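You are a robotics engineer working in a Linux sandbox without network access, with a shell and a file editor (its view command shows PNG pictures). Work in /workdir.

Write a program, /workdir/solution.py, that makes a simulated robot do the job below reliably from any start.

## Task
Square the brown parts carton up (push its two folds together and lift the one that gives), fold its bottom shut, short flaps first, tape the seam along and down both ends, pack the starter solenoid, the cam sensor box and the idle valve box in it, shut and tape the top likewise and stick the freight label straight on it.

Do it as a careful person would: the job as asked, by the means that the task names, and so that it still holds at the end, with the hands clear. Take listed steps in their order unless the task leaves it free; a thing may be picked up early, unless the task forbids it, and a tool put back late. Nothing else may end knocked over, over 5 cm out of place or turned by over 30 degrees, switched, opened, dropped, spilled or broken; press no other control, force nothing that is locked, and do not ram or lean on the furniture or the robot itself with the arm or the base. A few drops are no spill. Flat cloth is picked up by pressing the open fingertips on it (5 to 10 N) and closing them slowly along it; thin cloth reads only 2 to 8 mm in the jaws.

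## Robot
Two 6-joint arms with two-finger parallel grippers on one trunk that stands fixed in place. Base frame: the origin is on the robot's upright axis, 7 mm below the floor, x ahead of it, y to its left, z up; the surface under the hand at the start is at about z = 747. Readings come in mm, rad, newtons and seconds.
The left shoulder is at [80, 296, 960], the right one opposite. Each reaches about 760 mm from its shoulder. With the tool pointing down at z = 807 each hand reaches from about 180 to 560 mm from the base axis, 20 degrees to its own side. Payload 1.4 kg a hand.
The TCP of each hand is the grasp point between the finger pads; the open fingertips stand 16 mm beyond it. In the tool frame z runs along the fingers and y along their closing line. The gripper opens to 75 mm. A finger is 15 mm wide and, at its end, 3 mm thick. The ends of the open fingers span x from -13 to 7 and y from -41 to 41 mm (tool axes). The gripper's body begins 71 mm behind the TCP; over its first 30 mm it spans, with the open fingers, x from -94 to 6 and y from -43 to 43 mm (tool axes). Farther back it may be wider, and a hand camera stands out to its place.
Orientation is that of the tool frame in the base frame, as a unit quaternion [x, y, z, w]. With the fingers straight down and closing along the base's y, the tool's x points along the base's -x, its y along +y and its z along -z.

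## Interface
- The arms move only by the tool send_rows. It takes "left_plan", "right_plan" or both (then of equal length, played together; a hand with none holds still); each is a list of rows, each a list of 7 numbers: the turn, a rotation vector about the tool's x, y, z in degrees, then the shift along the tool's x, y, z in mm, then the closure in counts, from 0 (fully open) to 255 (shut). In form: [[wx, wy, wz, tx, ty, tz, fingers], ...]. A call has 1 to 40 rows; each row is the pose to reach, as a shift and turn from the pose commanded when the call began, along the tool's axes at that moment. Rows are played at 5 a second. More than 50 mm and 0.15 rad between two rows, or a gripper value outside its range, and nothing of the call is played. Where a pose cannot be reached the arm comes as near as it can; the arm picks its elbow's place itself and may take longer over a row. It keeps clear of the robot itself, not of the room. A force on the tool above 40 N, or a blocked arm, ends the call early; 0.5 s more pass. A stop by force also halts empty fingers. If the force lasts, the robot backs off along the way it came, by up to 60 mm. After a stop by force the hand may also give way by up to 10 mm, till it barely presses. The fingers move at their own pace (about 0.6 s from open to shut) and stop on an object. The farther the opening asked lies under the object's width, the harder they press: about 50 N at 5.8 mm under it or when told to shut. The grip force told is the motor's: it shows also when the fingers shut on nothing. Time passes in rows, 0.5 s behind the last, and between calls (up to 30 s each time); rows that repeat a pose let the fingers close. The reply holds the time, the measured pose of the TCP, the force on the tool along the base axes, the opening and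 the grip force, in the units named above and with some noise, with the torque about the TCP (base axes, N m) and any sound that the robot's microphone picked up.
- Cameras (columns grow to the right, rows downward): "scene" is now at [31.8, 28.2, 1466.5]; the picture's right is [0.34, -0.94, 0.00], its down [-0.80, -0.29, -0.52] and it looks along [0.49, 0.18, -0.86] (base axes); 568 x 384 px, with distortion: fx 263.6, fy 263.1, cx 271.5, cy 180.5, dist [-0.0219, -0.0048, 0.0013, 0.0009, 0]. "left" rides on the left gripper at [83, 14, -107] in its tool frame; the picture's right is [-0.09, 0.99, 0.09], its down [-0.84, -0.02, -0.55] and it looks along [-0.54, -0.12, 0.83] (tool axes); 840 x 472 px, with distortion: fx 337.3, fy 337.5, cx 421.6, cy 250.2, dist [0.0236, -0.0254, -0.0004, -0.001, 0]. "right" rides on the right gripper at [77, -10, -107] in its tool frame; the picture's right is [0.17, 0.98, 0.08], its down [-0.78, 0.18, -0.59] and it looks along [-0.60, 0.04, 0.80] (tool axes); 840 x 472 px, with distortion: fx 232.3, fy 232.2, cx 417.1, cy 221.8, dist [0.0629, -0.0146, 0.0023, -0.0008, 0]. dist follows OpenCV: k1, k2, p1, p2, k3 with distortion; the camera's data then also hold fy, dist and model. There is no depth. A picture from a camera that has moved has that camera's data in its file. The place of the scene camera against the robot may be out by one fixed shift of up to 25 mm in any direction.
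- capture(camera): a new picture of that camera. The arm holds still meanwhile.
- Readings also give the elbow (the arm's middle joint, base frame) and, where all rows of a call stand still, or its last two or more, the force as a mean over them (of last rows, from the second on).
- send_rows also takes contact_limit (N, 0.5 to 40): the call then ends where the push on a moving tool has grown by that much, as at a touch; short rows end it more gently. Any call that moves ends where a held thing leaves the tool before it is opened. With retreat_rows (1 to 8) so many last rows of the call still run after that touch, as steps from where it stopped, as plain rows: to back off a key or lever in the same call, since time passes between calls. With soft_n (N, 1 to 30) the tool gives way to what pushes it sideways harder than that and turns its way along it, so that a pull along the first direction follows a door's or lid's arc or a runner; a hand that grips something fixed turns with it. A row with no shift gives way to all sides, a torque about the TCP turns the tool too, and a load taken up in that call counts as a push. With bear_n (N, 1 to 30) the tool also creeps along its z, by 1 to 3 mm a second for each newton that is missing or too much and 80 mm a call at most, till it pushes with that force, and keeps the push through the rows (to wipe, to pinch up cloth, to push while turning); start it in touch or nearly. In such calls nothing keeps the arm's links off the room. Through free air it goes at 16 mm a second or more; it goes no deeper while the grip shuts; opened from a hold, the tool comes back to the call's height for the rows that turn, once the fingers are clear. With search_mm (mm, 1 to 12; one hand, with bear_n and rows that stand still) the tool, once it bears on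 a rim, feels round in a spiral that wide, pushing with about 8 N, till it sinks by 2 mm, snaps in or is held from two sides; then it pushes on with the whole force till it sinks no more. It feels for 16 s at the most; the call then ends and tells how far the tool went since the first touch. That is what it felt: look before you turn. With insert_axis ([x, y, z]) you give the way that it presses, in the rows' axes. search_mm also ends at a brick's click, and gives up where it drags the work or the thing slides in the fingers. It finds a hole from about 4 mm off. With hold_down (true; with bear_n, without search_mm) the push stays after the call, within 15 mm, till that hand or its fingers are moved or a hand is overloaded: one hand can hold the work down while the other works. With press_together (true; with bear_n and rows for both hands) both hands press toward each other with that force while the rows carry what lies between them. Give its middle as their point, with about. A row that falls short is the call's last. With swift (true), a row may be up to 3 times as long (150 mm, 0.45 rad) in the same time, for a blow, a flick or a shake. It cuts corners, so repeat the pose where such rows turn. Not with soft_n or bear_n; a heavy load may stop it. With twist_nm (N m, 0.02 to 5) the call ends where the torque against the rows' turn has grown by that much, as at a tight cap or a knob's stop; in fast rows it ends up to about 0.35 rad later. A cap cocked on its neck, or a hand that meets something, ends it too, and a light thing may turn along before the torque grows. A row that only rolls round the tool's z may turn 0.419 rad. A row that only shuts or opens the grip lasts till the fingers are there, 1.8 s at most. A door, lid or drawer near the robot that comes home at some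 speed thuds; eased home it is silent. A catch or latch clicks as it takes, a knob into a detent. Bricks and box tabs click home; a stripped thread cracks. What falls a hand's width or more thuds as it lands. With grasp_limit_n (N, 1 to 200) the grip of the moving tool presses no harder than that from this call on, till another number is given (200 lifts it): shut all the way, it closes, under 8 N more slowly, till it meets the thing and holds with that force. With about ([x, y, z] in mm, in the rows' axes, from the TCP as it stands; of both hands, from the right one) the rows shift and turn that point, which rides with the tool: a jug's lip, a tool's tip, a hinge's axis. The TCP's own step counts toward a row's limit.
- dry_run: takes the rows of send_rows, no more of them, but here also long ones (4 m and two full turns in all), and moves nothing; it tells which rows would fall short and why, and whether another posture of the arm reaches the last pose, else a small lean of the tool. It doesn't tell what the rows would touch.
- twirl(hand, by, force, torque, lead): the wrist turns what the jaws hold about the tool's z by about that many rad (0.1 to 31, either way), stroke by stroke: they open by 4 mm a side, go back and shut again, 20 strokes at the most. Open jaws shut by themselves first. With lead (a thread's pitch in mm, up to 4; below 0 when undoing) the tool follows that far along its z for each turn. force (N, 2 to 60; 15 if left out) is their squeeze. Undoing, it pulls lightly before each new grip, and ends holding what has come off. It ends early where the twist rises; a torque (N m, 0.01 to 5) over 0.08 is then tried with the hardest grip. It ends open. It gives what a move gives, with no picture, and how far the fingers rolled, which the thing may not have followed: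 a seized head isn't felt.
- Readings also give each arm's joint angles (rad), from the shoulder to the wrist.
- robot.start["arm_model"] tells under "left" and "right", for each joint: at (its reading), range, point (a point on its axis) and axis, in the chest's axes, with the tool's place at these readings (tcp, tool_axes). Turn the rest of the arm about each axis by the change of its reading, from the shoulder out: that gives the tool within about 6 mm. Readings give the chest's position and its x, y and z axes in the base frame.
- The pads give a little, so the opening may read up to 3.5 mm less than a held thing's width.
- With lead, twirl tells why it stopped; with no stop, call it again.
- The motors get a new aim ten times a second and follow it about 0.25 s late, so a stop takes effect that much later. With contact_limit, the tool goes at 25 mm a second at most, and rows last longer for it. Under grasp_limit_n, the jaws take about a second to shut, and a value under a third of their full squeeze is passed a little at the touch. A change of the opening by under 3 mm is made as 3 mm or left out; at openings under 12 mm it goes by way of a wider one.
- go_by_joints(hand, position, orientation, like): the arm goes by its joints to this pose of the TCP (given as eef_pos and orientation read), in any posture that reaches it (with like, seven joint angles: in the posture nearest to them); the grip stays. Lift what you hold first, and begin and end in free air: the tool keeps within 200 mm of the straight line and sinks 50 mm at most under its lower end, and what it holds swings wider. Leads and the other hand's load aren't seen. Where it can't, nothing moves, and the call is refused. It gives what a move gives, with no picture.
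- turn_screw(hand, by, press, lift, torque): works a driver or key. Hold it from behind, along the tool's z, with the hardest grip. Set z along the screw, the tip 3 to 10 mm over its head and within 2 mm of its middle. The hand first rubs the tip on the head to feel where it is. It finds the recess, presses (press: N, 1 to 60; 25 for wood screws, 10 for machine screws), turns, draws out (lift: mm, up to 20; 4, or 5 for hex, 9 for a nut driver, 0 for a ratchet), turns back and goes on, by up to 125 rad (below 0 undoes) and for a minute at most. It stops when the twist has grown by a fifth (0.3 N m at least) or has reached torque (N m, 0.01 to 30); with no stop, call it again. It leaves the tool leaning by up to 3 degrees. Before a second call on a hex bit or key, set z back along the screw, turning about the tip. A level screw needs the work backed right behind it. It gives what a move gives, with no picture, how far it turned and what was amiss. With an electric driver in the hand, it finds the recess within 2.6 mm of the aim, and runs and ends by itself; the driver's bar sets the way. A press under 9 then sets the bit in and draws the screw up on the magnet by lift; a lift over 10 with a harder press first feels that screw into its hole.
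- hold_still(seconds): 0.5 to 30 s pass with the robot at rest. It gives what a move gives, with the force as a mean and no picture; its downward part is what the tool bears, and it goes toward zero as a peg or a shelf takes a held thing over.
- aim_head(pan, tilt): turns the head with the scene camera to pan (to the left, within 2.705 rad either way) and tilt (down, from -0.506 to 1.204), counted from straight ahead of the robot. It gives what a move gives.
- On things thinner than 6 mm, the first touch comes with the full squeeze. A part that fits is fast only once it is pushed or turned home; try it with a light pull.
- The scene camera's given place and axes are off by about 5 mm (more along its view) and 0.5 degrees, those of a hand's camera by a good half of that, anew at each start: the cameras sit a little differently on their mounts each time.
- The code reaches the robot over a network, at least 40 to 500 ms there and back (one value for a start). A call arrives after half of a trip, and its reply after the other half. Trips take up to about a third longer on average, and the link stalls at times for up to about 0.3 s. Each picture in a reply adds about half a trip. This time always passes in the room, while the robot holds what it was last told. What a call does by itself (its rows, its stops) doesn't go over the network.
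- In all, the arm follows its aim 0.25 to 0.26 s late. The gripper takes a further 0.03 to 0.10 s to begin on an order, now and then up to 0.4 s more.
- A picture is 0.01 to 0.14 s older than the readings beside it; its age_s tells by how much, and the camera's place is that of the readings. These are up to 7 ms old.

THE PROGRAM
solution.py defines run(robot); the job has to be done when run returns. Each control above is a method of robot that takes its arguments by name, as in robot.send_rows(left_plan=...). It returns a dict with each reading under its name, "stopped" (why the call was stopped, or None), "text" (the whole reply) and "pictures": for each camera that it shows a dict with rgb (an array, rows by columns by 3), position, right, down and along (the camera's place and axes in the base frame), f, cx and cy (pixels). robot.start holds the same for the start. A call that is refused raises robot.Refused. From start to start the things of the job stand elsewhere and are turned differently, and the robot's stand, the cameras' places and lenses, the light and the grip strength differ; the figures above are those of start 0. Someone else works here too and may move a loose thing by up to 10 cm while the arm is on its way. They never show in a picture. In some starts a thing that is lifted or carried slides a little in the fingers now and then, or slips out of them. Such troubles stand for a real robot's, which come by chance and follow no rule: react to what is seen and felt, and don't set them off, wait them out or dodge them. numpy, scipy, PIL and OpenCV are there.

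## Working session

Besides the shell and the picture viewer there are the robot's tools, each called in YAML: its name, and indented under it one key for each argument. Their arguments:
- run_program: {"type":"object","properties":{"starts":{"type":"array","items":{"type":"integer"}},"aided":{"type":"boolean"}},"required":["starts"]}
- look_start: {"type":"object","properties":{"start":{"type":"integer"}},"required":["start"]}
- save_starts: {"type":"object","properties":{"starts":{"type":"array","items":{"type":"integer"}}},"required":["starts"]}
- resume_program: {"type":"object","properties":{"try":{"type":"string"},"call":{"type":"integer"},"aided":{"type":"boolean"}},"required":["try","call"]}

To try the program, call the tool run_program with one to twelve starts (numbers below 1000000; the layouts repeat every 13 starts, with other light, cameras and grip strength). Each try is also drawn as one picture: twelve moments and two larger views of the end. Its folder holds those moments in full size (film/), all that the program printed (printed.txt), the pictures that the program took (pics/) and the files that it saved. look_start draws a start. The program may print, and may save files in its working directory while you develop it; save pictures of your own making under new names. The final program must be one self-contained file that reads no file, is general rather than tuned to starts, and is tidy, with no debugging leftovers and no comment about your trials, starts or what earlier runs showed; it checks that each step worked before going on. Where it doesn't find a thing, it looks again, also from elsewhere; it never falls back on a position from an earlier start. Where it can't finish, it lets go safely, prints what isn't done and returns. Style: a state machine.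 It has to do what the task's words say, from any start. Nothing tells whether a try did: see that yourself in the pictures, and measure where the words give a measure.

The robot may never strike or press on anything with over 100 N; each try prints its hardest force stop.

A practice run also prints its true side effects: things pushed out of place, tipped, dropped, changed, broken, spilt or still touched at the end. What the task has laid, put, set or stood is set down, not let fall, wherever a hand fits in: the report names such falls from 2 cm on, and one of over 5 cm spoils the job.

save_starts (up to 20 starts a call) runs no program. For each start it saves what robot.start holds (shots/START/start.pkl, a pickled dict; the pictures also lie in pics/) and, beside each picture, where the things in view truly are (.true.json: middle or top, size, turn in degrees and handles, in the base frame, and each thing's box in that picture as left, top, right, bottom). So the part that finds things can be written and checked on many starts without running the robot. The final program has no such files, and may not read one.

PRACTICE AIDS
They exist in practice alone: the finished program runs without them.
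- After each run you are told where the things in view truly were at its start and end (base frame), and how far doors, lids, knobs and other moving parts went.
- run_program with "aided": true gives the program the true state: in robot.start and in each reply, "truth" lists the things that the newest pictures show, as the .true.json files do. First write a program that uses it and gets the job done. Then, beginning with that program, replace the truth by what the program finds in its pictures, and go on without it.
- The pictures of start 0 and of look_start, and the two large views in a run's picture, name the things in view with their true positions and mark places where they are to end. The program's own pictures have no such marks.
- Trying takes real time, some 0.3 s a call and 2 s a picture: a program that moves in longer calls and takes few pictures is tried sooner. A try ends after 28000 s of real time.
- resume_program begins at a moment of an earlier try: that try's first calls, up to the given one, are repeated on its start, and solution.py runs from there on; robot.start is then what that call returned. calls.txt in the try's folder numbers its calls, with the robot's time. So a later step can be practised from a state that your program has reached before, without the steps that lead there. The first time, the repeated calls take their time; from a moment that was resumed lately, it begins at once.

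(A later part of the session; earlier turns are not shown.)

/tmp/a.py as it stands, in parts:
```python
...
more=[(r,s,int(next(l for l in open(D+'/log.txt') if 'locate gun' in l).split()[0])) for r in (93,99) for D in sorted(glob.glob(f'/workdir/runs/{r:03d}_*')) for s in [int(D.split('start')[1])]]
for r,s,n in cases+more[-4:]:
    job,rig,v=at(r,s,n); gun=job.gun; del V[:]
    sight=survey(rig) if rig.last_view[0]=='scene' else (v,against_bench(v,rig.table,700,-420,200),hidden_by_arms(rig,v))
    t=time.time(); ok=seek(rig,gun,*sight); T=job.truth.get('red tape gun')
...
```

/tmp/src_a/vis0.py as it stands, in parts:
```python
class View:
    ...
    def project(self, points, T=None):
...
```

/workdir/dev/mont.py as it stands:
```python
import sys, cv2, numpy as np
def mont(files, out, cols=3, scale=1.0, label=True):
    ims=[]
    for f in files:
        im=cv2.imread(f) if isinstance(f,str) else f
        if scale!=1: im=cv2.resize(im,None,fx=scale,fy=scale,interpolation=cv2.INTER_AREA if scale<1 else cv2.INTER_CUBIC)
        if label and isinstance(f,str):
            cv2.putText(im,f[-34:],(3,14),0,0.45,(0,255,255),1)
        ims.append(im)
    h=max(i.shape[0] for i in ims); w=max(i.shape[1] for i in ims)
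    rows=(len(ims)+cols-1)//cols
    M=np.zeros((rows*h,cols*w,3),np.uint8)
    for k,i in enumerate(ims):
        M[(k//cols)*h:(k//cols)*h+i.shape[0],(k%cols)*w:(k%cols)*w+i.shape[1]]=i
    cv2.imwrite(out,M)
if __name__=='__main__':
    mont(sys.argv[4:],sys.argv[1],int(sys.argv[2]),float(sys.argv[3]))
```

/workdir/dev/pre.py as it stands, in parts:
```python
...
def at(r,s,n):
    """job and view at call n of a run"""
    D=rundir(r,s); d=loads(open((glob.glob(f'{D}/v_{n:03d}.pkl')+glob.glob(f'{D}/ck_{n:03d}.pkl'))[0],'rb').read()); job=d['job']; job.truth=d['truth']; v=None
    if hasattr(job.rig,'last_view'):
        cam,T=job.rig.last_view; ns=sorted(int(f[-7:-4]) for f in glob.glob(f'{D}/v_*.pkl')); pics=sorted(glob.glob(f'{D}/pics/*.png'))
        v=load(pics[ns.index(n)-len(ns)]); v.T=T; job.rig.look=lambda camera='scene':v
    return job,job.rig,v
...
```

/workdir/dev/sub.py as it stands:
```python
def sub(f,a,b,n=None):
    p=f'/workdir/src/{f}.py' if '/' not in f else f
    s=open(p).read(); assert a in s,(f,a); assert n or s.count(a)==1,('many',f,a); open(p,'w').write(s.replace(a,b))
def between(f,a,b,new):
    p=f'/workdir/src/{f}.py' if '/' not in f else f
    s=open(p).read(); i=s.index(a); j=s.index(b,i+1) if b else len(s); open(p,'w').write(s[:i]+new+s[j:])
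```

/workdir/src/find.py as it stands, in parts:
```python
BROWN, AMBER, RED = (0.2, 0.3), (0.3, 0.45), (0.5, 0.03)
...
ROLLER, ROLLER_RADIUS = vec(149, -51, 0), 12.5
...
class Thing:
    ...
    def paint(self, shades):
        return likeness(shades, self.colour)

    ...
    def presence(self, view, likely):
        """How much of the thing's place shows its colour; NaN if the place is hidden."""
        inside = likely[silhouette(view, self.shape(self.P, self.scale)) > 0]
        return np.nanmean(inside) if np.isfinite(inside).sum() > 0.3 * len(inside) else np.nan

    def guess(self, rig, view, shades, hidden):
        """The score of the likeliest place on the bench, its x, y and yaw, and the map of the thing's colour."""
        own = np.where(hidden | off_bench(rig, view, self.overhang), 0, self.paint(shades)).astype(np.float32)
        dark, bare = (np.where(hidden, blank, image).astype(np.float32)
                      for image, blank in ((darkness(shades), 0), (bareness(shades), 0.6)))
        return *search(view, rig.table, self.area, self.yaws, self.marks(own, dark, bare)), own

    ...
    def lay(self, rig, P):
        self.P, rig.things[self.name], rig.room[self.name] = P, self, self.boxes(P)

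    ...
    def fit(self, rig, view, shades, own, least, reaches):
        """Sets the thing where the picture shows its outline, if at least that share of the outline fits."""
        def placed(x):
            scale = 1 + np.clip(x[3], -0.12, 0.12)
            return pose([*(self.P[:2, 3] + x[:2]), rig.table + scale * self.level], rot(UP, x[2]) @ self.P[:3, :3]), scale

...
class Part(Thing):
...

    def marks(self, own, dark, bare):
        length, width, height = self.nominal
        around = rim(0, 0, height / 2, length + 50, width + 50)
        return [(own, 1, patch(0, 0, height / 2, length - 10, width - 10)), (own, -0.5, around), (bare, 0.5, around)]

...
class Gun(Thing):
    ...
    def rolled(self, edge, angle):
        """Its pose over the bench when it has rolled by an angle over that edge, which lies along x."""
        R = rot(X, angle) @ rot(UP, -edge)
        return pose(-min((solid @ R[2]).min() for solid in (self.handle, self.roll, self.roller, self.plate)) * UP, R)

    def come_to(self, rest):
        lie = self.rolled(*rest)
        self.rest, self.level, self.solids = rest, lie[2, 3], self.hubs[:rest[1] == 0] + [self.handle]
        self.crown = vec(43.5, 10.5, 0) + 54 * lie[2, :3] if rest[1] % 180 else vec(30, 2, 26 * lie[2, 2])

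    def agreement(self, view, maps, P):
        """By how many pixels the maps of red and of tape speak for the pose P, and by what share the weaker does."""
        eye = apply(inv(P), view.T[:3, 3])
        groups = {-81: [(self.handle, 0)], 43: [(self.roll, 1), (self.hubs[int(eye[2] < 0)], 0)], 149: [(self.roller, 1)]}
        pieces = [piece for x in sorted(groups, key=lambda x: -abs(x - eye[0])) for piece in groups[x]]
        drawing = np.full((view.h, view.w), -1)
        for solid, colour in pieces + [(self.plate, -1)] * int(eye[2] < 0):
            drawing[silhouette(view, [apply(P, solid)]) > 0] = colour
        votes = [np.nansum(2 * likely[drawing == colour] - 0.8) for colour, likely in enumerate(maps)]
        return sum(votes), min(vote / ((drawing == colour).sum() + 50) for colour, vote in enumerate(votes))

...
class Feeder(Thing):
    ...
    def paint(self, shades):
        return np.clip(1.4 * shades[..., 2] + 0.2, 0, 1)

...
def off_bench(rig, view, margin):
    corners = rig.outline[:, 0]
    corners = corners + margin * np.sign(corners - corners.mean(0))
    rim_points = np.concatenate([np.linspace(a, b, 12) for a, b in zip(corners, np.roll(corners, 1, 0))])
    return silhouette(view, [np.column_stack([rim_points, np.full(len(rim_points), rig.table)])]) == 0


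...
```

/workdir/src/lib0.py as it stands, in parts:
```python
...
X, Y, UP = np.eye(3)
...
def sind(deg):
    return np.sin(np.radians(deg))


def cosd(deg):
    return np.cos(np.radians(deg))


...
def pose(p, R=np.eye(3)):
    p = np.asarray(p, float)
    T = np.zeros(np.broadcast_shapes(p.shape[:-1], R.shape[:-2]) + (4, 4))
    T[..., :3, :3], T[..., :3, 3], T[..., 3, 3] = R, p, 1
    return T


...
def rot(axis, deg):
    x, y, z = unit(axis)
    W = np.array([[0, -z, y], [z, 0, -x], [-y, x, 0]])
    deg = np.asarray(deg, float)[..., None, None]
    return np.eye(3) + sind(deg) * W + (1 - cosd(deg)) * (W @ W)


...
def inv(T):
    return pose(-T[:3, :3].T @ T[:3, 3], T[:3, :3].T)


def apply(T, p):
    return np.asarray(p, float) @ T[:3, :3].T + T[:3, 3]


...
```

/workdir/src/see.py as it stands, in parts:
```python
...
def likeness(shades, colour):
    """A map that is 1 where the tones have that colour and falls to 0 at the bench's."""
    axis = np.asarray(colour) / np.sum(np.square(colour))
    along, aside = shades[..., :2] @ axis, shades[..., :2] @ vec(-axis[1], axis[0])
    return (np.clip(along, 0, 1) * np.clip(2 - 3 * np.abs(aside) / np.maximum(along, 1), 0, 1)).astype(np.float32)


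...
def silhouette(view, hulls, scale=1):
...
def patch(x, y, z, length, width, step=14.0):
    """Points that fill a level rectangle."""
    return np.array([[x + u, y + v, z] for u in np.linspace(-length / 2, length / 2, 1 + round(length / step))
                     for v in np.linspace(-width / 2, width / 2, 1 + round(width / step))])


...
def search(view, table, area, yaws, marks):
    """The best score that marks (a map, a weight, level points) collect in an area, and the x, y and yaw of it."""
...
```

```bash
cd /workdir && python3 - <<'E'
exec(open('/workdir/dev/sub.py').read())
between('find','    def agreement(self, view, maps, P):','    def marks(self, own, dark, bare):\n        return [(own, 0.8, patch(43.5','''    def agreement(self, view, votes, P):
        """How many pixels' votes for red and for tape speak for the pose P, and what share of its pixels that is."""
        eye = apply(inv(P), view.T[:3, 3])
        groups = {-81: [(self.handle, 1)], 43: [(self.roll, 2), (self.hubs[int(eye[2] < 0)], 1)], 149: [(self.roller, 2)]}
        pieces = [piece for x in sorted(groups, key=lambda x: -abs(x - eye[0])) for piece in groups[x]]
        drawing = np.zeros((view.h, view.w), np.uint8)
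        for solid, colour in pieces + [(self.plate, 0)] * int(eye[2] < 0):
            drawing[silhouette(view, [apply(P, solid)]) > 0] = colour
        red, tape = votes[0][drawing == 1].sum(), votes[1][drawing == 2].sum()
        return red + tape, (min(red, tape) > 0) * (red + tape) / (np.count_nonzero(drawing) + 100)

    @staticmethod
    def votes(shades, own):
        return [np.where(np.isnan(own), 0, 2 * likely - 0.8) for likely in (own, likeness(shades, AMBER))]

    def match(self, view, shades, own, placed, starts, reaches):
        if not self.rest[1]:
            return super().match(view, shades, own, placed, starts, reaches)
        votes = self.votes(shades, own)
        x = minimize(lambda x: -self.agreement(view, votes, placed(np.r_[x, 0])[0])[0], np.zeros(3), method="Nelder-Mead",
                     options={"initial_simplex": np.vstack([np.zeros(3), np.diag([10, 10, 6])]), "maxfev": 50}).x
        return np.r_[x, 0], 2 * self.agreement(view, votes, placed(np.r_[x, 0])[0])[1]

    def locate(self, rig, view, shades, hidden):
        """Tries each way of resting where it suits the picture best."""
        own = np.where(hidden | off_bench(rig, view, self.overhang), np.nan, self.paint(shades)).astype(np.float32)
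        red, tape = votes = self.votes(shades, own)
        spots = [(red, weight, (x, y, 0)) for x in range(-136, -20, 22) for weight, y in ((1, -16), (-0.3, -46), (-0.3, 14))]
        spots += [(tape, 0.7, (43.5 + 46 * cosd(a), 10.5 + 46 * sind(a), 0)) for a in range(0, 360, 45)]
        spots += [(red, -1, (-162, -16, 0)), (tape, 1, ROLLER)]
        before, guesses = (self.rest, self.P), []
        for rest, half in itertools.product(self.RESTS, (0, 180)):
            self.come_to(rest)
            lie = self.rolled(*rest)
            marks = [(image, weight, apply(lie, [spot])) for image, weight, spot in spots]
            x, y, yaw = search(view, rig.table, self.area, range(half, half + 180, 6), marks)[1]
            self.P = pose([x, y, rig.table], rot(UP, yaw)) @ lie
            self.fit(rig, view, shades, own, 0.3, (8, 4, 2.5))
            guesses.append((*self.agreement(view, votes, self.P), rest, self.P))
        self.come_to(self.RESTS[0])
        flat = super().locate(rig, view, shades, hidden)
        count, share, rest, P = max(guesses, key=lambda guess: guess[0])
        if flat and (not rest[1] or 1.2 * self.agreement(view, votes, self.P)[0] > count):
            return True
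        fallen = rest[1] != 0 and share > 0.2
        rest, self.P = (rest, P) if fallen else before
        self.come_to(rest)
        if fallen:
            self.plainness, self.lost = self.presence(view, own), False
            self.lay(rig, P)
        return fallen

''')
E
sed -i 's/700,-420,200/*job.truth["red tape gun"]["centre"][:2],200/; s/more\[-4:\]/more/' /tmp/a.py; python3 /tmp/a.py
```

```text
83 6 192 True (20.8, -90) [708 -310 174] [711 -308 176] [71 -212 53 68 152 -16 140 143 133 173 201 186 161 172 100 198 173 198 165 194 192 201 204 193 197 201 203 202 192 203 203 208 205 208 207 203 208 209 200 208 208 206 208 208 209 206 207 209 208 208 209 208 209 209 -36 -60 60 -114 41 118 183 150 181 98 170 126 195 152 195 166 203 150 206 196 176 203 201 209 198 208 201 206 203 207 209 206 205 208 208 208 206 208 208 208 208 208 210 208 208 209 208 208 208 208 210 210 -57 -52 -31 -30 -31 -14 -22 -12 -26 -44 -15 -9 -18 -16 -15 -10 -14 -9 -1 -5 -14 -10 -10 -12 -5 -5 -4 -1 3 -1 0 -5 0 -4 -6 4 1 -2 1 1 -1 1 -1 2 3 3 2 4 2 2 4 -57 50 97 110 13 116 121 99 96 120 98 110 115 106 111 115 112 122 114 120 112 120 107 119 121 121 122 121 121 120 122 121 123 121 124 120 123 122 122 124 123 122 122 124 124 124 124 124 124 124 124 124 50 -77 -108 -7 -102 -45 15 60 55 14 -7 43 -8 61 54 62 16 63 60 65 54 69 60 65 61 74 64 72 69 65 72 66 72 74 74 78 77 75 74 78 68 62 76 78 73 77 79 73 73 79 66 79 -77 -12 34 71 -32 31 38 75 17 54 54 -28 78 38 81 40 83 84 58 79 87 80 86 81 84 91 81 69 82 81 84 88 80 78 85 85 84 80 88 89 90 85 90 90 88 88 89 91 90 85 91 91 -12] share 0.25 1.1
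92 6 194 True (20.8, -90) [710 -312 175] [711 -308 176] [838 -753 4655 4198 5618 3906 3917 4949 5334 3966 5584 5463 5754 4977 4644 6096 5347 5973 5643 5922 5985 5661 6104 5853 6113 6034 6131 5772 6147 6124 6110 6147 6131 6136 6066 6140 6151 6099 6120 6153 6107 6151 6156 6152 6152 6176 6146 6163 6150 6164 6143 6156 6176 6176 4166 3676 4451 3004 3956 4513 3676 4594 3062 3559 4804 5469 4872 3085 5288 5513 4564 5540 4774 6155 5711 5006 5922 5264 5875 5665 5935 5847 6061 6038 6061 5983 6143 5958 6127 5969 6159 6148 6117 6160 6167 6089 6119 6164 6127 6150 6166 6134 6149 6154 6167 6167 242 21 -3 387 536 477 866 1011 1063 943 1084 838 707 985 1021 841 1137 1096 1099 950 1138 990 1157 1092 1115 1113 1113 1153 1125 1156 1187 1102 1179 1110 1166 1153 1167 1178 1096 1159 1158 1186 1195 1190 1179 1178 1141 1143 1138 1225 1195 1195 87 278 449 330 718 973 593 918 1153 1089 1154 1092 1172 1221 1118 1158 1335 1382 1402 1000 892 1260 1299 1032 1366 1337 1375 1331 1365 1399 1371 1357 1356 1374 1355 1382 1397 1343 1385 1378 1393 1369 1370 1385 1392 1370 1396 1393 1379 1395 1402 87 2341 1919 1955 2977 2991 2726 3941 2971 3713 3846 3341 4124 4420 3887 2846 4383 4300 4163 4478 3774 4587 4292 4547 4141 4588 4524 4575 4541 4575 4547 4589 4542 4619 4504 4632 4561 4604 4598 4593 4636 4627 4640 4627 4629 4626 4645 4616 4634 4615 4642 4645 4645 2825 2198 2700 1764 2669 3015 2807 3245 2905 3828 3758 3088 3253 1891 3819 4025 3793 4142 3105 3915 4530 4062 3749 4405 3487 4463 3841 4512 4435 4565 4234 4557 4417 4630 4465 4553 4556 4585 4522 4589 4565 4557 4619 4617 4580 4566 4629 4614 4619 4613 4630 4630] share 0.87 1.3
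92 6 196 True (20.8, -90) [711 -311 175] [711 -308 176] [47 -992 3386 3133 5258 3054 3578 4908 3180 4327 5293 3690 5069 4884 5507 4363 5711 5024 5657 4727 5752 5652 5820 5498 5830 5462 5839 5786 5852 5722 5853 5828 5849 5810 5846 5848 5854 5860 5841 5827 5852 5843 5864 5840 5863 5871 5851 5853 5866 5856 5860 5861 5871 5871 3876 3482 4296 2558 3891 4457 3640 2514 4647 4545 5431 5372 3959 4956 4949 5092 4072 5314 5571 5115 5392 5457 4893 5696 5652 5350 5749 5455 5777 5494 5822 5447 5845 5782 5851 5733 5698 5831 5812 5849 5806 5862 5823 5850 5841 5861 5839 5855 5845 5856 5862 5862 475 290 174 4 525 503 24 351 613 710 468 583 777 771 693 759 830 829 872 654 759 838 967 1031 770 920 923 1023 534 963 894 977 961 1016 971 1024 1045 1015 974 1042 1030 1025 1028 1026 1036 1051 1027 1019 1029 1033 1051 1051 621 686 693 471 789 804 753 785 943 1001 930 698 873 1025 845 933 865 994 962 964 980 967 1002 979 998 974 991 987 999 982 979 979 1026 1024 1006 996 1003 1020 996 1008 1001 1003 1012 984 973 1020 1021 985 1026 982 1026 621 2771 2533 1896 2674 2193 2838 2864 2600 3207 2878 2282 2990 3460 3733 2676 3250 3926 4188 4009 3993 3327 4262 3373 4142 4209 3714 4365 4245 3870 4371 4255 4375 4222 4368 4292 4398 4351 4410 4300 4404 4371 4397 4381 4398 4413 4381 4399 4403 4413 4398 4413 4413 2758 2402 2893 1792 3045 2207 3063 2787 1940 3345 3155 3890 4036 3468 3046 3810 4327 3820 3671 4161 3753 4198 4071 4286 3976 4313 4206 4348 4258 4355 4115 4385 4271 4378 4396 4349 4406 4353 4346 4406 4390 4397 4346 4404 4390 4424 4379 4428 4397 4402 4428 4428] share 0.99 1.3
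84 44 231 True (20.8, -180) [765 -543 78] [770 -537 82] [-107 -353 -237 -268 -228 -158 -151 -132 -88 -30 76 -113 -108 1 -11 -49 56 -137 74 -60 64 67 113 58 22 98 66 106 100 77 120 94 106 107 102 122 118 97 117 111 127 108 113 110 113 115 114 117 113 114 119 121 127 -237 -58 -225 -97 -84 -204 -146 -100 -90 -52 -32 -58 -27 -35 -203 -21 -30 -73 -36 -32 -48 -32 -60 -43 -71 -40 -52 -37 -49 -35 -49 -47 -56 -26 -36 -38 -24 -23 -44 -41 -21 -21 -40 -28 -21 -22 -22 -21 -23 -23 -20 -21 -58 446 751 442 422 576 788 784 788 600 763 675 826 629 851 771 851 730 852 816 855 808 853 855 823 848 852 858 848 854 854 856 839 858 849 855 856 856 856 858 858 859 850 856 860 857 858 860 856 858 860 860 860 -100 -176 -152 -145 -256 -111 -93 -155 -202 -101 -152 -71 -85 -90 -114 -74 -112 -80 -84 -66 -88 -79 -69 -95 -70 -101 -73 -62 -68 -64 -57 -64 -82 -61 -65 -63 -65 -63 -61 -61 -62 -60 -61 -61 -60 -61 -61 -61 -56 -56 -56 -100 -98 -22 -34 -70 -37 62 96 -4 117 124 28 99 111 -22 166 -20 147 77 164 168 173 113 164 143 186 146 194 160 167 171 181 139 176 184 150 192 175 178 195 193 186 183 187 189 193 189 196 188 195 194 196 -98 -479 -583 -509 -481 -632 -488 -441 -445 -500 -475 -535 -473 -436 -444 -476 -462 -439 -440 -427 -442 -423 -442 -446 -434 -416 -428 -430 -426 -443 -428 -433 -423 -422 -430 -429 -423 -422 -416 -419 -420 -417 -420 -419 -416 -421 -414 -418 -414 -421 -418 -414 -479 -649] share 0.63 1.1
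91 44 233 False (0, 0) False [767 -538 81] [-115 1065 -157 -141 -72 -113 -81 -61 -66 -52 -61 -63 -54 -57 -62 -53 -66 -50 -60 -52 -54 -51 -41 -94 -46 -50 -75 -44 -56 -45 -39 -66 -52 -49 -42 -41 -46 -44 -53 -44 -41 -46 -50 -42 -43 -41 -53 -42 -41 -42 -42 -39 -39 -157 1042 521 1006 1067 825 1043 980 1063 889 1099 1030 1076 1060 1080 1060 1084 1082 1095 1100 1077 1079 1089 1110 1079 1104 1096 1094 1091 1099 1107 1093 1108 1079 1102 1083 1103 1090 1103 1089 1103 1107 1108 1103 1111 1093 1108 1108 1107 1108 1111 1111 1042 512 388 555 206 487 191 540 358 544 532 550 476 560 503 547 524 543 546 547 572 559 563 544 558 568 551 555 564 559 563 564 545 565 569 559 563 566 554 553 557 561 571 553 560 571 572 560 563 574 567 574 512 977 549 888 983 695 949 871 982 957 1001 968 1012 1036 1021 928 1029 1016 923 1030 1022 1029 1037 1036 1052 1051 1047 1043 1050 1038 1049 1046 1050 1044 1048 1053 1054 1050 1053 1048 1049 1052 1054 1050 1050 1056 1048 1053 1055 1054 1054 1056 977 -124 -112 -66 -112 -90 -62 -54 -50 -69 -67 -59 -63 -66 -65 -59 -53 -52 -58 -50 -62 -55 -54 -58 -58 -60 -59 -53 -51 -59 -53 -54 -50 -56 -42 -55 -36 -36 -54 -54 -51 -36 -35 -50 -53 -50 -35 -35 -35 -35 -35 -35 -124 633 -161 229 567 437 584 745 568 956 1021 -160 881 1007 1038 912 935 1023 1088 974 961 1082 1125 1099 940 1091 1122 1065 1115 1138 1119 1095 1131 1130 1132 1138 1129 1121 1135 1121 1139 1134 1138 1136 1140 1134 1137 1140 1140 1139 1137 1140 633] share 0.0 1.3
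91 44 235 True (20.8, -180) [764 -550 78] [766 -538 81] [-955 1556 -632 -1035 -464 -1156 -409 -686 -920 -548 -524 -325 -387 -605 -376 -425 -338 -304 -307 -287 -396 -315 -275 -309 -339 -288 -361 -275 -294 -278 -301 -290 -269 -285 -276 -279 -272 -284 -276 -271 -284 -279 -266 -265 -256 -277 -295 -268 -265 -270 -270 -257 -256 -632 1387 631 1295 1427 1081 1398 1314 1431 887 1446 1472 1479 1507 1466 1329 1481 1518 1492 1528 1547 1540 1575 1576 1632 1687 1569 1647 1654 1773 1734 1707 1731 1750 1718 1796 1642 1804 1672 1810 1725 1812 1791 1813 1784 1817 1787 1817 1803 1819 1815 1819 1387 1534 1341 1430 759 1476 613 1772 1616 1274 1752 1241 1787 1592 1849 1667 1868 1685 1849 1775 1830 1829 1854 1785 1846 1842 1851 1859 1868 1859 1857 1883 1852 1850 1884 1885 1846 1875 1883 1882 1882 1882 1884 1884 1887 1883 1883 1884 1887 1885 1885 1887 1887 1545 926 1343 1318 766 1338 837 1503 1435 1478 1544 1362 1553 1541 1574 1578 1507 1553 1607 1596 1526 1591 1572 1565 1592 1586 1572 1617 1585 1603 1613 1604 1609 1603 1586 1611 1607 1581 1613 1613 1589 1613 1609 1617 1606 1614 1616 1621 1616 1616 1621 1545 -443 -1048 -246 -1055 -265 -617 -341 -388 -295 -175 -242 -336 -218 -265 -215 -162 -158 -159 -124 -279 -180 -116 -277 -133 -173 -112 -128 -128 -136 -119 -125 -130 -109 -132 -119 -116 -123 -113 -118 -129 -115 -106 -105 -106 -98 -117 -130 -129 -109 -111 -98 -443 1568 944 1475 1490 968 1445 1367 1545 1463 1542 1485 1559 1580 1578 1599 1558 1570 1625 1626 1482 1618 1612 1661 1671 1590 1638 1595 1653 1661 1676 1681 1647 1677 1628 1670 1661 1689 1694 1675 1701 1670 1678 1700 1710 1704 1668 1696 1697 1700 1697 1710 1568] share 0.41 1.2
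99 83 220 True (0, 0) [475 -636 42] [488 -635 41] [1656 587 369 555 327 299 476 551 614 481 405 585 539 599 573 596 616 607 595 610 559 633 620 605 623 628 601 617 626 614 617 634 616 599 628 631 618 637 638 623 646 638 618 647 618 642 631 648 646 639 641 650 650 650 50 -30 -39 -26 -4 -1 -18 56 -23 44 -96 47 46 61 24 43 50 53 57 48 44 64 44 43 47 58 55 69 44 56 64 62 57 41 68 55 64 68 62 64 68 68 63 64 67 62 67 68 68 69 69 50 639 534 587 619 643 545 593 650 541 650 662 580 571 675 684 737 646 662 663 687 700 649 684 725 687 736 727 718 696 725 735 690 705 727 741 741 744 733 736 752 739 736 744 750 747 741 753 744 755 736 755 755 -245 -298 -173 -269 -171 -147 -104 -87 -179 -68 -353 -101 13 18 -149 -42 29 16 56 88 82 40 38 118 113 163 165 108 131 124 177 153 132 114 198 125 193 201 151 123 195 193 199 178 193 181 204 207 207 193 207 -245 140 194 277 40 427 461 476 331 229 405 214 420 474 456 487 410 476 419 471 483 481 484 471 478 472 490 478 479 477 485 476 477 492 482 476 490 487 488 482 489 491 475 492 488 487 491 484 488 482 488 492 140 -338 -344 -301 -325 -364 -330 -324 -313 -269 -224 -270 -230 -297 -248 -222 -280 -186 -182 -184 -182 -208 -183 -214 -176 -218 -160 -183 -183 -166 -173 -207 -164 -181 -175 -156 -168 -167 -179 -168 -159 -152 -164 -174 -169 -156 -167 -174 -159 -183 -154 -152 -338] share 0.79 1.1
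99 79 231 True (0, 0) [319 -544 19] [319 -539 18] [3153 1213 1353 1107 1060 1150 911 1259 1323 1151 1283 1206 1327 1294 1354 1211 1373 1285 1375 1400 1353 1381 1418 1380 1373 1375 1384 1386 1352 1405 1406 1410 1380 1397 1421 1395 1389 1399 1424 1416 1418 1401 1403 1417 1403 1422 1419 1432 1434 1416 1423 1415 1434 1434 916 656 702 797 740 988 1016 765 922 953 946 926 958 1080 1041 931 1025 1009 1043 970 1060 1016 1053 1049 1062 1072 1079 1093 1067 1060 1073 1082 1080 1082 1077 1070 1077 1094 1065 1089 1081 1094 1096 1086 1081 1095 1079 1096 1081 1095 1096 916 1129 856 1228 934 1412 1327 1107 1280 1451 975 1429 1287 1482 1118 1515 1528 1455 1453 1501 1462 1519 1539 1396 1494 1528 1428 1571 1501 1528 1537 1502 1521 1526 1522 1519 1509 1514 1521 1559 1517 1549 1561 1565 1563 1572 1567 1524 1556 1568 1563 1572 1572 850 599 529 748 730 935 882 569 868 850 979 966 841 936 1017 961 939 981 929 982 980 996 1027 1016 1002 983 1005 1011 999 1016 1000 1023 1019 991 1017 1020 1007 1029 1016 1015 1027 1034 1014 1028 1028 1028 1036 1025 1034 1022 1036 850 801 701 949 532 896 888 521 935 757 959 886 971 893 954 907 951 950 959 905 942 968 963 959 917 956 947 951 941 951 943 947 960 950 950 948 954 965 948 953 950 957 958 953 954 960 970 972 982 975 977 982 801 945 681 697 867 759 1096 1120 881 854 1047 876 1084 1095 1067 1134 887 1197 1201 1130 1137 1079 1173 1160 1190 1192 1182 1196 1161 1201 1194 1201 1181 1204 1204 1200 1196 1204 1200 1203 1198 1203 1201 1204 1198 1203 1203 1203 1199 1197 1201 1204 945] share 0.92 1.1
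93 66 46 True (0, 0) [408 -537 17] [402 -538 16] [2133 2121 879 709 806 614 658 790 773 842 930 834 832 901 692 910 825 913 906 914 881 909 932 913 906 907 901 908 922 915 932 903 918 905 907 907 908 907 930 929 920 926 931 922 936 926 939 929 935 935 935 934 939 939 91 -83 -4 10 19 92 98 188 208 -36 110 74 155 221 163 203 227 161 174 231 188 233 194 240 197 224 227 247 224 232 237 239 230 239 226 224 240 252 246 228 239 249 240 250 243 246 244 243 250 250 252 91 858 678 1022 802 1111 1020 943 1099 1196 1142 1000 1116 873 1196 1127 1179 1175 1197 1135 1232 1173 1213 1200 1189 1223 1191 1225 1176 1235 1226 1234 1235 1247 1203 1246 1217 1229 1234 1218 1237 1243 1202 1249 1244 1244 1241 1245 1248 1246 1249 1249 1249 472 490 396 250 305 440 459 311 490 416 510 456 511 464 520 491 508 504 518 512 503 514 510 501 511 497 524 513 512 522 516 515 515 512 508 509 516 517 520 513 513 518 517 517 520 523 523 513 519 522 524 472 645 500 695 512 707 547 742 451 665 754 679 747 495 774 722 745 752 757 758 728 763 779 753 766 747 776 774 734 780 778 778 788 784 773 777 789 774 780 788 784 791 775 778 799 790 781 790 789 797 795 799 799 -234 -185 -300 -190 -152 -266 -73 -26 -44 -346 -127 -251 -72 -123 -32 -283 -60 -128 13 -61 -16 -5 -37 -22 -30 -4 -34 -29 -9 19 -28 -14 -13 -6 14 -12 6 -7 8 5 8 6 8 14 4 19 17 18 20 9 20 -234] share 0.91 1.1
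93 67 46 False (0, 0) False [241 -475 2] [-128 132 -828 -790 -966 -740 -700 -653 -733 -736 -680 -738 -685 -684 -729 -664 -693 -670 -655 -701 -648 -637 -703 -651 -653 -662 -640 -629 -640 -626 -674 -627 -612 -633 -659 -616 -617 -648 -622 -635 -612 -621 -626 -618 -628 -621 -636 -624 -622 -619 -621 -618 -612 -828 -170 -190 -200 -180 -167 -183 -163 -163 -163 -209 -157 -174 -162 -159 -179 -161 -164 -161 -171 -165 -166 -155 -155 -160 -153 -160 -155 -162 -161 -162 -160 -153 -158 -162 -161 -161 -157 -163 -159 -155 -165 -161 -161 -159 -157 -159 -163 -157 -157 -158 -153 -170 115 205 -102 96 239 116 216 81 215 246 189 134 253 222 244 260 239 236 251 232 258 255 256 247 263 247 257 257 262 251 262 262 257 261 264 260 262 260 262 260 262 261 260 263 259 260 260 263 263 259 264 264 90 71 45 11 24 65 51 79 101 105 100 41 105 114 104 108 102 108 115 92 119 108 118 105 120 104 121 113 118 124 120 125 119 123 120 124 118 121 125 124 123 124 118 124 124 125 124 118 125 125 125 90 -288 -223 -331 -206 -281 -214 -199 -246 -181 -162 -143 -130 -66 -5 -307 -134 -262 -108 -160 -107 -105 11 21 -44 -103 -33 -70 -4 -38 8 -10 7 19 22 36 32 61 51 70 83 96 61 104 90 94 65 101 60 83 107 107 -288 -135 -183 -178 -138 -121 -107 -71 -55 -60 -67 -108 -63 -118 -41 -60 -74 -49 -54 -79 -45 -51 -43 -49 -45 -52 -54 -56 -46 -48 -35 -37 -47 -40 -36 -35 -40 -42 -40 -36 -47 -39 -42 -40 -41 -47 -39 -39 -40 -40 -37 -35 -135] share 0.15 1.1
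93 68 46 True (0, 0) [459 -455 57] [463 -455 56] [1351 -429 129 -6 237 72 272 289 245 190 277 110 278 293 212 235 300 206 304 294 247 306 301 294 296 308 305 301 310 307 310 282 317 290 283 297 308 301 310 292 295 313 309 308 301 311 307 307 312 307 314 308 317 317 -134 -234 -184 -196 -352 -157 -163 -280 -141 -145 -186 -147 -152 -151 -126 -146 -143 -159 -116 -136 -134 -134 -148 -128 -140 -133 -136 -132 -139 -132 -139 -137 -140 -132 -139 -123 -122 -132 -129 -132 -125 -131 -128 -109 -114 -117 -137 -116 -121 -118 -109 -134 392 275 441 369 478 368 344 433 539 503 510 390 493 507 483 517 490 523 515 527 543 536 505 533 525 526 534 536 511 544 522 559 546 544 550 552 554 531 548 555 556 546 532 544 559 556 545 552 551 560 560 560 -118 -239 -156 -164 -335 -127 -228 -155 -132 -203 -126 -160 -124 -119 -119 -105 -132 -131 -123 -115 -119 -106 -123 -125 -118 -122 -124 -96 -113 -112 -128 -117 -117 -101 -115 -109 -93 -115 -113 -101 -104 -101 -97 -119 -97 -96 -117 -93 -94 -91 -93 -118 130 148 258 61 353 353 369 282 187 333 134 375 341 377 328 375 354 386 359 375 374 384 378 377 388 384 389 370 368 388 383 388 380 383 387 398 390 382 389 379 391 390 387 388 393 382 389 388 391 381 398 130 22 4 -28 28 15 50 67 28 53 39 44 61 25 64 45 64 57 67 71 60 58 72 73 73 67 62 70 69 67 64 68 56 68 68 70 64 70 65 69 70 66 64 67 70 68 72 63 70 73 73 73 22] share 0.79 1.0
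< truncated lines 12-16 >
...134 179 158 168 115 178 139 182 175 172 178 174 177 169 182 169 176 173 176 177 177 178 178 179 174 172 176 176 172 174 176 179 186 176 175 179 176 180 176 182 180 180 182 181 182 180 186 186 406 477 515 293 287 428 544 479 369 501 539 497 526 547 567 577 552 510 559 572 534 581 585 576 555 574 576 584 579 586 573 576 590 580 574 584 603 576 583 578 592 593 596 588 590 600 592 601 606 596 606 606 78 64 134 -22 111 114 164 172 147 132 167 166 147 168 136 167 166 172 169 156 166 166 171 181 169 170 172 177 164 180 174 172 184 173 181 171 171 178 186 167 178 183 178 178 186 185 178 180 184 185 186 186 311 272 344 237 208 294 362 361 369 372 371 346 402 173 406 335 398 407 407 391 412 410 424 388 414 390 410 397 417 396 412 422 411 396 417 403 411 411 415 412 412 420 417 421 421 422 422 412 419 428 428 428 120 115 178 23 214 157 174 160 202 175 196 202 191 210 182 212 173 206 205 211 212 211 210 220 198 215 198 226 216 226 210 214 216 226 225 214 210 224 225 216 226 226 228 227 229 219 227 231 231 226 231 231 397 299 361 523 495 316 440 539 532 395 515 554 543 499 552 576 576 568 603 600 556 575 588 596 611 585 606 591 607 607 589 625 600 609 601 608 611 596 598 606 615 607 622 612 612 619 623 624 609 617 625 625] share 0.83 1.1
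99 78 46 True (0, 0) [538 -384 -37] [550 -391 -38] [-464 1292 96 83 139 -32 94 201 187 -2 185 89 130 157 179 222 202 130 188 226 190 228 202 221 225 194 228 220 227 217 223 233 226 235 224 219 221 228 221 230 240 229 227 231 231 226 233 228 226 232 236 229 240 96 291 242 278 137 -20 341 263 311 94 334 400 389 396 284 332 387 378 336 355 373 328 380 407 417 421 401 420 372 408 407 418 423 428 419 417 424 419 430 433 343 426 437 422 443 351 426 442 425 428 435 443 291 420 388 425 284 392 410 428 313 280 446 410 446 411 449 426 442 448 458 449 440 448 446 449 443 450 423 452 454 445 452 455 451 454 443 456 460 453 454 453 458 451 446 457 453 460 452 458 455 456 460 460 460 55 12 -81 -47 -97 26 -316 57 -10 44 57 -19 -18 71 62 79 81 76 12 72 60 79 74 80 73 83 74 66 98 75 70 83 83 87 72 93 81 92 87 82 92 95 91 91 96 95 96 91 93 96 98 55 545 547 566 514 542 552 567 534 565 524 572 565 567 571 559 582 567 564 566 565 566 561 574 573 561 568 571 576 570 574 577 573 581 565 574 582 587 573 582 578 582 583 582 582 581 581 582 580 584 589 587 587 416 504 489 267 253 476 504 332 312 504 436 521 479 529 440 529 497 516 522 513 525 530 504 522 528 528 532 518 531 518 529 530 532 533 530 529 531 530 533 527 534 534 532 528 533 534 535 533 529 532 535 535] share 0.7 1.1
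99 79 46 True (0, 0) [402 -542 17] [402 -538 16] [2629 -171 1017 972 781 856 625 982 792 1018 875 1022 972 1027 969 1038 976 1030 1021 1027 1043 1021 1020 1055 1012 1045 1024 1041 1033 1048 1045 1042 1034 1042 1033 1052 1054 1034 1040 1060 1060 1044 1046 1060 1055 1053 1061 1060 1054 1052 1056 1058 1061 1061 161 -6 26 28 -23 81 24 53 124 -5 116 204 223 123 165 252 259 177 239 259 236 237 261 223 173 271 199 297 300 269 276 289 255 273 283 284 289 286 292 296 281 294 283 273 292 296 284 283 287 289 300 161 955 699 1197 837 1334 1279 1170 1440 916 1446 1351 1320 1492 1377 1528 1404 1534 1336 1515 1490 1520 1464 1536 1491 1537 1497 1558 1563 1501 1519 1526 1550 1534 1533 1541 1550 1537 1545 1541 1543 1545 1538 1551 1530 1549 1565 1555 1555 1557 1552 1565 1565 562 515 423 295 301 455 510 344 557 479 566 561 532 582 549 579 555 582 520 569 555 577 562 584 582 576 593 573 580 574 565 589 579 565 590 583 576 592 594 588 571 590 590 591 595 590 596 597 598 576 598 562 736 573 825 571 674 742 786 663 813 679 829 697 832 812 848 801 845 816 840 825 861 823 822 839 849 843 844 849 840 865 845 851 842 866 855 856 862 825 850 863 862 849 839 850 854 858 860 864 859 863 866 866 -360 -478 -610 -565 -403 -652 -445 -394 -344 -366 -352 -298 -317 -288 -254 -452 -293 -242 -236 -191 -135 -78 9 -7 -183 -41 -228 -21 -45 -3 -57 9 -10 18 21 -19 -32 23 36 24 -22 37 17 22 36 32 32 23 29 45 45 -360] share 0.87 1.1
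99 80 46 False (0, 0) False [241 -475 2] [89 14 2 -57 -34 -6 33 -6 14 25 36 -21 -89 46 23 45 31 40 26 47 47 48 35 42 59 48 44 43 44 50 41 53 52 42 51 51 56 50 49 56 56 57 54 58 56 56 57 56 53 57 57 55 59 2 -181 -152 -213 -203 -172 -162 -174 -155 -160 -156 -174 -151 -154 -162 -156 -149 -151 -149 -151 -152 -159 -160 -154 -153 -147 -153 -154 -159 -154 -157 -146 -153 -150 -150 -151 -149 -151 -151 -148 -150 -149 -148 -149 -147 -151 -148 -145 -147 -148 -148 -145 -181 120 227 -53 65 234 164 255 195 133 216 232 265 227 202 256 284 231 263 269 250 275 277 251 288 227 284 273 281 290 273 273 283 291 284 283 278 280 282 283 279 279 287 292 291 290 286 286 289 290 286 292 292 -281 -214 -301 -252 -182 -117 -91 -34 -4 42 -36 -111 -18 -31 -31 19 -131 26 23 -3 35 15 30 41 16 40 43 62 51 36 59 47 53 58 44 57 53 51 52 65 49 46 50 50 49 68 54 55 73 56 73 -281 129 50 92 61 97 59 90 124 131 137 179 168 141 167 138 173 181 127 145 190 145 177 181 172 187 203 169 173 209 191 207 173 199 198 187 217 202 196 200 203 199 199 203 201 199 201 201 206 204 216 217 129 -71 -99 -87 -74 -51 -42 -19 6 3 -1 -48 0 -46 23 3 13 2 18 1 17 19 8 17 19 24 -1 22 11 29 15 25 20 21 18 17 25 28 27 19 21 18 20 25 22 20 16 21 25 15 17 29 -71] share 0.19 1.1
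99 81 46 True (0, 0) [464 -459 57] [463 -455 56] [1176 -580 162 37 250 165 335 364 349 308 183 341 238 358 323 368 354 372 372 355 371 381 361 356 379 359 366 382 386 382 383 385 378 378 375 390 377 389 373 377 387 378 388 376 387 382 389 386 389 387 389 389 390 390 -66 -49 -75 -128 -38 -96 -19 0 -98 -38 -13 -43 -15 27 -67 -16 -8 -30 1 -9 19 42 44 59 44 82 70 114 83 52 77 97 100 69 101 96 121 98 105 95 92 98 100 114 116 89 114 109 127 127 127 -66 296 209 332 235 343 257 341 409 287 273 393 379 431 363 318 432 368 416 427 431 433 372 401 428 425 429 427 420 440 414 436 425 422 436 429 421 427 434 438 431 433 434 439 431 428 433 434 433 437 433 440 440 -206 -264 -147 -229 -114 -157 -92 -37 -90 -132 -75 -56 -78 -40 -37 -100 -104 -24 -5 7 -51 -14 -20 -20 -47 -8 -23 -10 5 6 10 34 2 12 10 14 55 35 10 17 7 34 -4 12 29 29 18 19 47 20 55 -206 163 73 293 152 342 387 340 338 211 371 248 383 387 318 330 394 348 391 382 399 368 404 397 378 399 406 406 396 391 402 413 386 396 381 403 414 405 408 405 408 405 407 416 416 416 412 416 404 417 403 417 417 -19 -30 -20 7 11 8 8 15 -3 13 -6 23 4 24 12 12 12 18 16 20 22 11 25 23 19 28 24 21 23 28 21 21 29 27 29 22 24 29 29 26 23 29 28 28 29 29 28 29 29 29 29 -19] share 0.68 1.1
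99 82 46 True (0, 0) [523 -541 -33] [532 -547 -34] [-831 1234 127 134 153 21 165 -57 106 145 150 119 178 160 152 175 156 195 85 197 199 190 177 199 196 194 198 202 206 197 199 206 199 197 200 195 196 193 194 197 197 198 205 200 197 201 203 201 206 203 206 206 206 206 265 254 351 111 57 257 276 312 365 280 213 334 425 437 351 387 404 426 470 434 419 450 471 458 458 418 477 463 468 472 456 480 444 483 480 471 472 471 473 473 475 470 472 478 479 477 480 469 473 480 483 483 -354 -402 -416 -536 -194 -135 -244 -277 -210 -123 -113 -87 -153 -128 -64 -130 -161 -52 -73 -148 -38 -129 -49 -48 -79 -38 -69 -44 -52 -36 -30 -66 -59 -41 -40 -47 -38 -48 -47 -52 -42 -39 -52 -52 -35 -44 -46 -60 -39 -36 -30 -354 278 252 309 239 81 283 342 336 328 328 372 293 323 364 352 296 384 338 366 333 381 377 363 379 372 378 376 394 379 384 369 387 378 371 390 391 372 372 376 386 393 392 390 392 385 392 392 395 391 389 395 395 -93 -70 -26 -184 11 -78 -22 -71 -32 -12 -96 -13 -3 -2 17 49 35 87 132 240 232 111 83 168 195 280 300 302 211 327 196 431 399 397 267 403 383 430 430 435 405 455 414 321 449 460 382 380 467 445 467 467 203 348 387 13 263 240 316 377 135 405 418 414 304 425 446 469 440 424 440 477 483 489 473 473 408 491 437 494 485 495 473 496 473 485 507 492 474 497 502 496 498 490 492 502 497 496 487 490 502 504 507 507] share 0.69 1.0
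99 83 46 True (0, 0) [468 -528 -39] [481 -535 -39] [-737 1323 71 92 116 47 163 10 120 114 158 8 154 176 123 156 174 189 163 162 182 159 184 173 180 182 170 189 184 176 192 176 182 187 175 185 181 191 185 204 178 185 200 193 189 200 179 201 200 202 200 200 204 204 315 300 384 215 38 355 299 368 413 383 241 403 442 465 459 416 458 487 437 404 499 431 475 491 508 479 522 503 465 510 502 508 522 503 509 502 519 515 519 520 503 521 517 525 514 513 517 524 524 514 525 525 -214 -201 -155 -311 -99 -98 -37 37 11 -94 -21 -37 38 -105 45 -2 51 26 52 31 53 5 59 69 43 50 54 69 42 61 49 67 53 69 65 70 55 56 69 64 63 67 75 69 62 73 65 68 68 67 75 -214 287 265 322 244 96 306 328 296 398 361 356 341 298 381 341 382 367 383 411 374 352 377 413 397 411 388 386 403 395 384 399 399 398 389 399 400 397 397 395 403 399 409 406 398 411 399 407 412 407 410 413 413 -104 -68 -36 -154 -118 -54 -74 -37 -31 -28 -10 -9 -63 -22 -27 4 53 -10 -12 0 -45 19 29 34 49 -19 35 19 39 57 -13 45 57 -4 36 53 51 39 -7 48 56 47 61 47 56 55 53 56 58 56 61 -104 428 466 496 276 279 417 426 471 482 497 464 394 513 425 516 546 560 518 533 535 568 569 555 531 566 560 565 524 563 547 573 565 569 548 569 548 556 577 564 573 569 561 570 561 572 570 571 569 576 567 577 577] share 0.73 1.0
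99 84 46 True (0, 0) [589 -513 -40] [606 -513 -41] [-411 783 156 150 177 91 171 199 166 119 158 182 166 188 150 189 180 191 192 192 164 196 194 188 205 191 194 193 201 193 198 194 202 202 203 192 202 204 206 203 205 196 199 209 207 199 204 206 207 209 208 206 209 209 188 187 218 124 67 221 175 210 222 174 248 263 257 258 277 221 214 261 220 283 260 281 279 270 282 261 291 286 277 270 289 286 281 285 283 281 281 275 283 290 288 288 287 288 279 284 286 291 290 285 291 291 99 67 137 5 124 157 127 157 164 200 173 164 160 174 214 209 159 188 216 181 193 214 213 216 200 215 197 207 221 214 211 211 218 218 220 223 215 222 215 219 214 220 217 227 216 224 228 213 217 224 228 228 -80 -56 -81 -132 -241 -65 -81 -55 -3 24 -56 -22 -22 12 -76 14 33 15 -17 31 38 51 34 39 50 58 62 35 62 52 87 126 151 88 161 12 66 154 89 165 147 174 148 166 137 178 162 160 170 166 178 178 -63 -114 -163 6 5 63 51 69 38 65 74 67 58 85 42 76 49 76 42 72 77 82 71 74 87 80 83 86 89 84 72 86 79 83 80 80 79 83 81 83 74 89 83 82 92 85 87 83 85 89 92 -63 285 291 332 255 149 332 339 254 363 344 379 325 330 369 263 374 351 378 404 408 387 393 398 392 403 378 409 408 407 403 412 410 397 406 409 412 397 409 408 408 414 408 416 414 413 409 416 408 418 419 418 418] share 0.68 1.1
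99 85 46 True (0, 0) [449 -517 43] [454 -516 42] [1553 -223 360 415 309 296 321 498 470 197 437 501 392 586 549 515 470 546 623 610 490 571 619 584 609 617 578 607 615 610 615 588 603 620 613 611 616 604 621 621 609 617 624 616 616 619 622 615 620 622 624 612 624 624 -137 -311 -242 -176 -311 -178 -114 -179 -89 -119 -172 -109 -96 -78 -104 -173 -87 -115 -95 -84 -82 -75 -101 -106 -86 -102 -82 -87 -101 -69 -76 -95 -88 -80 -81 -77 -79 -77 -75 -85 -74 -79 -67 -84 -68 -81 -75 -68 -67 -66 -66 -137 668 509 744 605 751 636 617 720 787 608 829 807 621 771 778 746 809 775 798 821 777 812 807 805 813 834 820 803 826 832 834 842 835 836 838 830 832 830 843 836 832 846 827 838 843 849 845 833 846 846 849 849 -99 -97 -97 -116 -67 -34 -73 -55 41 48 36 -34 -107 24 10 57 78 40 80 63 62 62 5 81 54 68 70 71 78 66 76 77 72 73 78 72 88 79 84 75 76 93 79 71 78 84 78 81 75 85 93 -99 301 265 495 184 523 479 515 522 455 559 511 544 384 546 511 547 561 548 505 568 569 561 562 563 546 570 562 562 553 553 557 565 565 569 556 567 564 558 570 567 559 565 568 561 568 562 571 563 570 575 571 571 -1 30 35 -17 51 77 70 95 118 137 168 77 -236 122 100 120 130 173 79 60 149 139 172 58 171 180 172 155 179 163 186 183 177 182 172 185 190 189 185 181 174 193 185 180 187 190 183 193 188 191 193 -1] share 0.79 1.0
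99 86 46 True (0, 0) [476 -462 -20] [470 -464 -20] [-125 1278 381 295 385 376 428 369 388 383 402 409 380 422 431 411 427 380 431 416 433 434 431 429 426 427 432 428 429 424 428 430 432 435 434 426 437 419 434 421 435 428 431 437 433 432 436 437 438 441 426 432 441 441 387 410 594 281 477 438 346 540 492 414 572 509 564 602 562 604 506 593 619 575 607 550 611 633 623 619 625 624 639 599 618 637 622 622 632 633 632 641 618 629 629 648 642 634 633 638 637 632 642 636 648 648 154 138 174 64 211 198 239 267 247 197 237 259 234 268 256 270 236 259 254 266 254 266 255 266 257 274 263 276 266 271 275 278 265 282 260 277 292 273 278 284 281 284 274 274 273 281 277 277 277 283 292 292 353 318 445 333 485 471 404 491 276 523 463 500 428 556 436 560 482 537 534 558 546 558 546 560 562 545 566 531 532 545 568 565 560 547 565 566 573 556 558 570 558 571 568 558 575 571 566 571 579 579 579 579 258 190 236 258 277 280 238 256 263 274 295 275 269 286 245 281 288 281 302 307 301 295 299 286 306 296 299 304 307 312 304 309 301 314 308 300 308 308 314 307 306 309 307 310 307 309 313 309 311 306 314 314 418 421 297 473 434 463 191 506 508 446 408 499 499 521 449 513 540 528 532 529 533 511 532 527 543 528 526 528 530 522 521 528 522 525 532 526 526 545 545 530 524 540 526 527 549 534 548 545 528 549 549 549] share 0.86 1.1
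99 87 46 True (0, 0) [384 -546 2] [375 -544 1] [1878 1878 642 593 753 365 690 640 740 355 781 612 735 740 656 774 760 808 819 774 778 773 786 802 791 798 819 793 773 811 813 815 793 811 807 800 813 809 816 803 797 809 809 814 800 793 816 807 799 811 810 810 819 642 274 277 151 147 304 287 279 263 309 309 270 313 302 326 272 319 289 318 318 324 306 314 327 321 313 318 319 317 321 317 322 317 321 319 325 325 325 329 327 324 328 320 326 330 320 328 324 329 328 328 330 274 669 529 863 512 690 874 759 645 771 930 769 974 758 832 934 936 978 897 773 1005 934 987 965 996 969 999 997 999 983 989 988 997 984 982 973 983 975 983 964 977 971 980 983 1000 991 982 1003 1004 984 1005 1005 1005 730 611 753 669 866 785 631 764 988 932 790 825 910 760 924 829 916 884 960 975 957 968 979 997 998 976 982 928 994 979 997 993 1010 975 1004 970 989 1003 995 996 987 984 1000 1003 984 984 990 984 1004 1005 1010 1010 501 540 312 571 559 528 603 319 628 601 591 615 561 615 555 613 608 622 612 640 616 632 617 622 626 623 614 618 615 617 620 624 633 633 626 629 640 623 643 639 636 642 635 644 636 641 643 646 641 646 646 501 -50 -7 3 -66 -188 23 84 87 124 133 242 345 177 370 339 475 337 528 284 562 276 411 542 552 458 584 509 583 475 622 422 602 601 582 618 609 580 634 601 603 610 612 629 629 599 605 635 621 603 628 635 -50] share 0.82 1.1
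```

```bash
cd /workdir && sed -n '/def project/,/def sample/p' src/vis0.py; cat > /tmp/c.py <<'E'
exec(open('/workdir/dev/pre.py').read())
for r,s,n in [(91,44,233),(91,44,235),(92,6,194),(84,44,231)]:
    job,rig,v=at(r,s,n); m=off_bench(rig,v,400); p=v.project(np.array([job.truth['red tape gun']['centre']]))[0].astype(int); print(m.mean().round(2),m[p[1],p[0]])
E
python3 /tmp/c.py
```

```text
    def project(self, points, T=None):
        c = apply(inv(self.T if T is None else T), points)
        z = np.maximum(c[..., 2], 1e-3)
        x, y = c[..., 0] / z, c[..., 1] / z
        k1, k2, p1, p2, k3 = self.dist
        r2 = np.minimum(x * x + y * y, self.reach ** 2)
        g = 1 + r2 * (k1 + r2 * (k2 + r2 * k3))
        u = x * g + 2 * p1 * x * y + p2 * (r2 + 2 * x * x)
        v = y * g + p1 * (r2 + 2 * y * y) + 2 * p2 * x * y
        out = np.stack([self.K[0, 0] * u + self.K[0, 2], self.K[1, 1] * v + self.K[1, 2]], -1)
        return np.where((x * x + y * y > self.reach ** 2)[..., None], -1e4, out)

    def rays(self, pixels):
        px = np.asarray(pixels, float)
        xy = cv2.undistortPoints(px.reshape(-1, 1, 2), self.K, self.dist).reshape(px.shape)
        return np.concatenate([xy, np.ones(px.shape[:-1] + (1,))], -1) @ self.T[:3, :3].T

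    def on_level(self, pixels, z):
        d = self.rays(pixels)
        return self.T[:3, 3] + d * ((z - self.T[2, 3]) / d[..., 2:])

    def sample(self, points, image=None):
0.77 False
0.7 False
0.51 False
0.06 False
```

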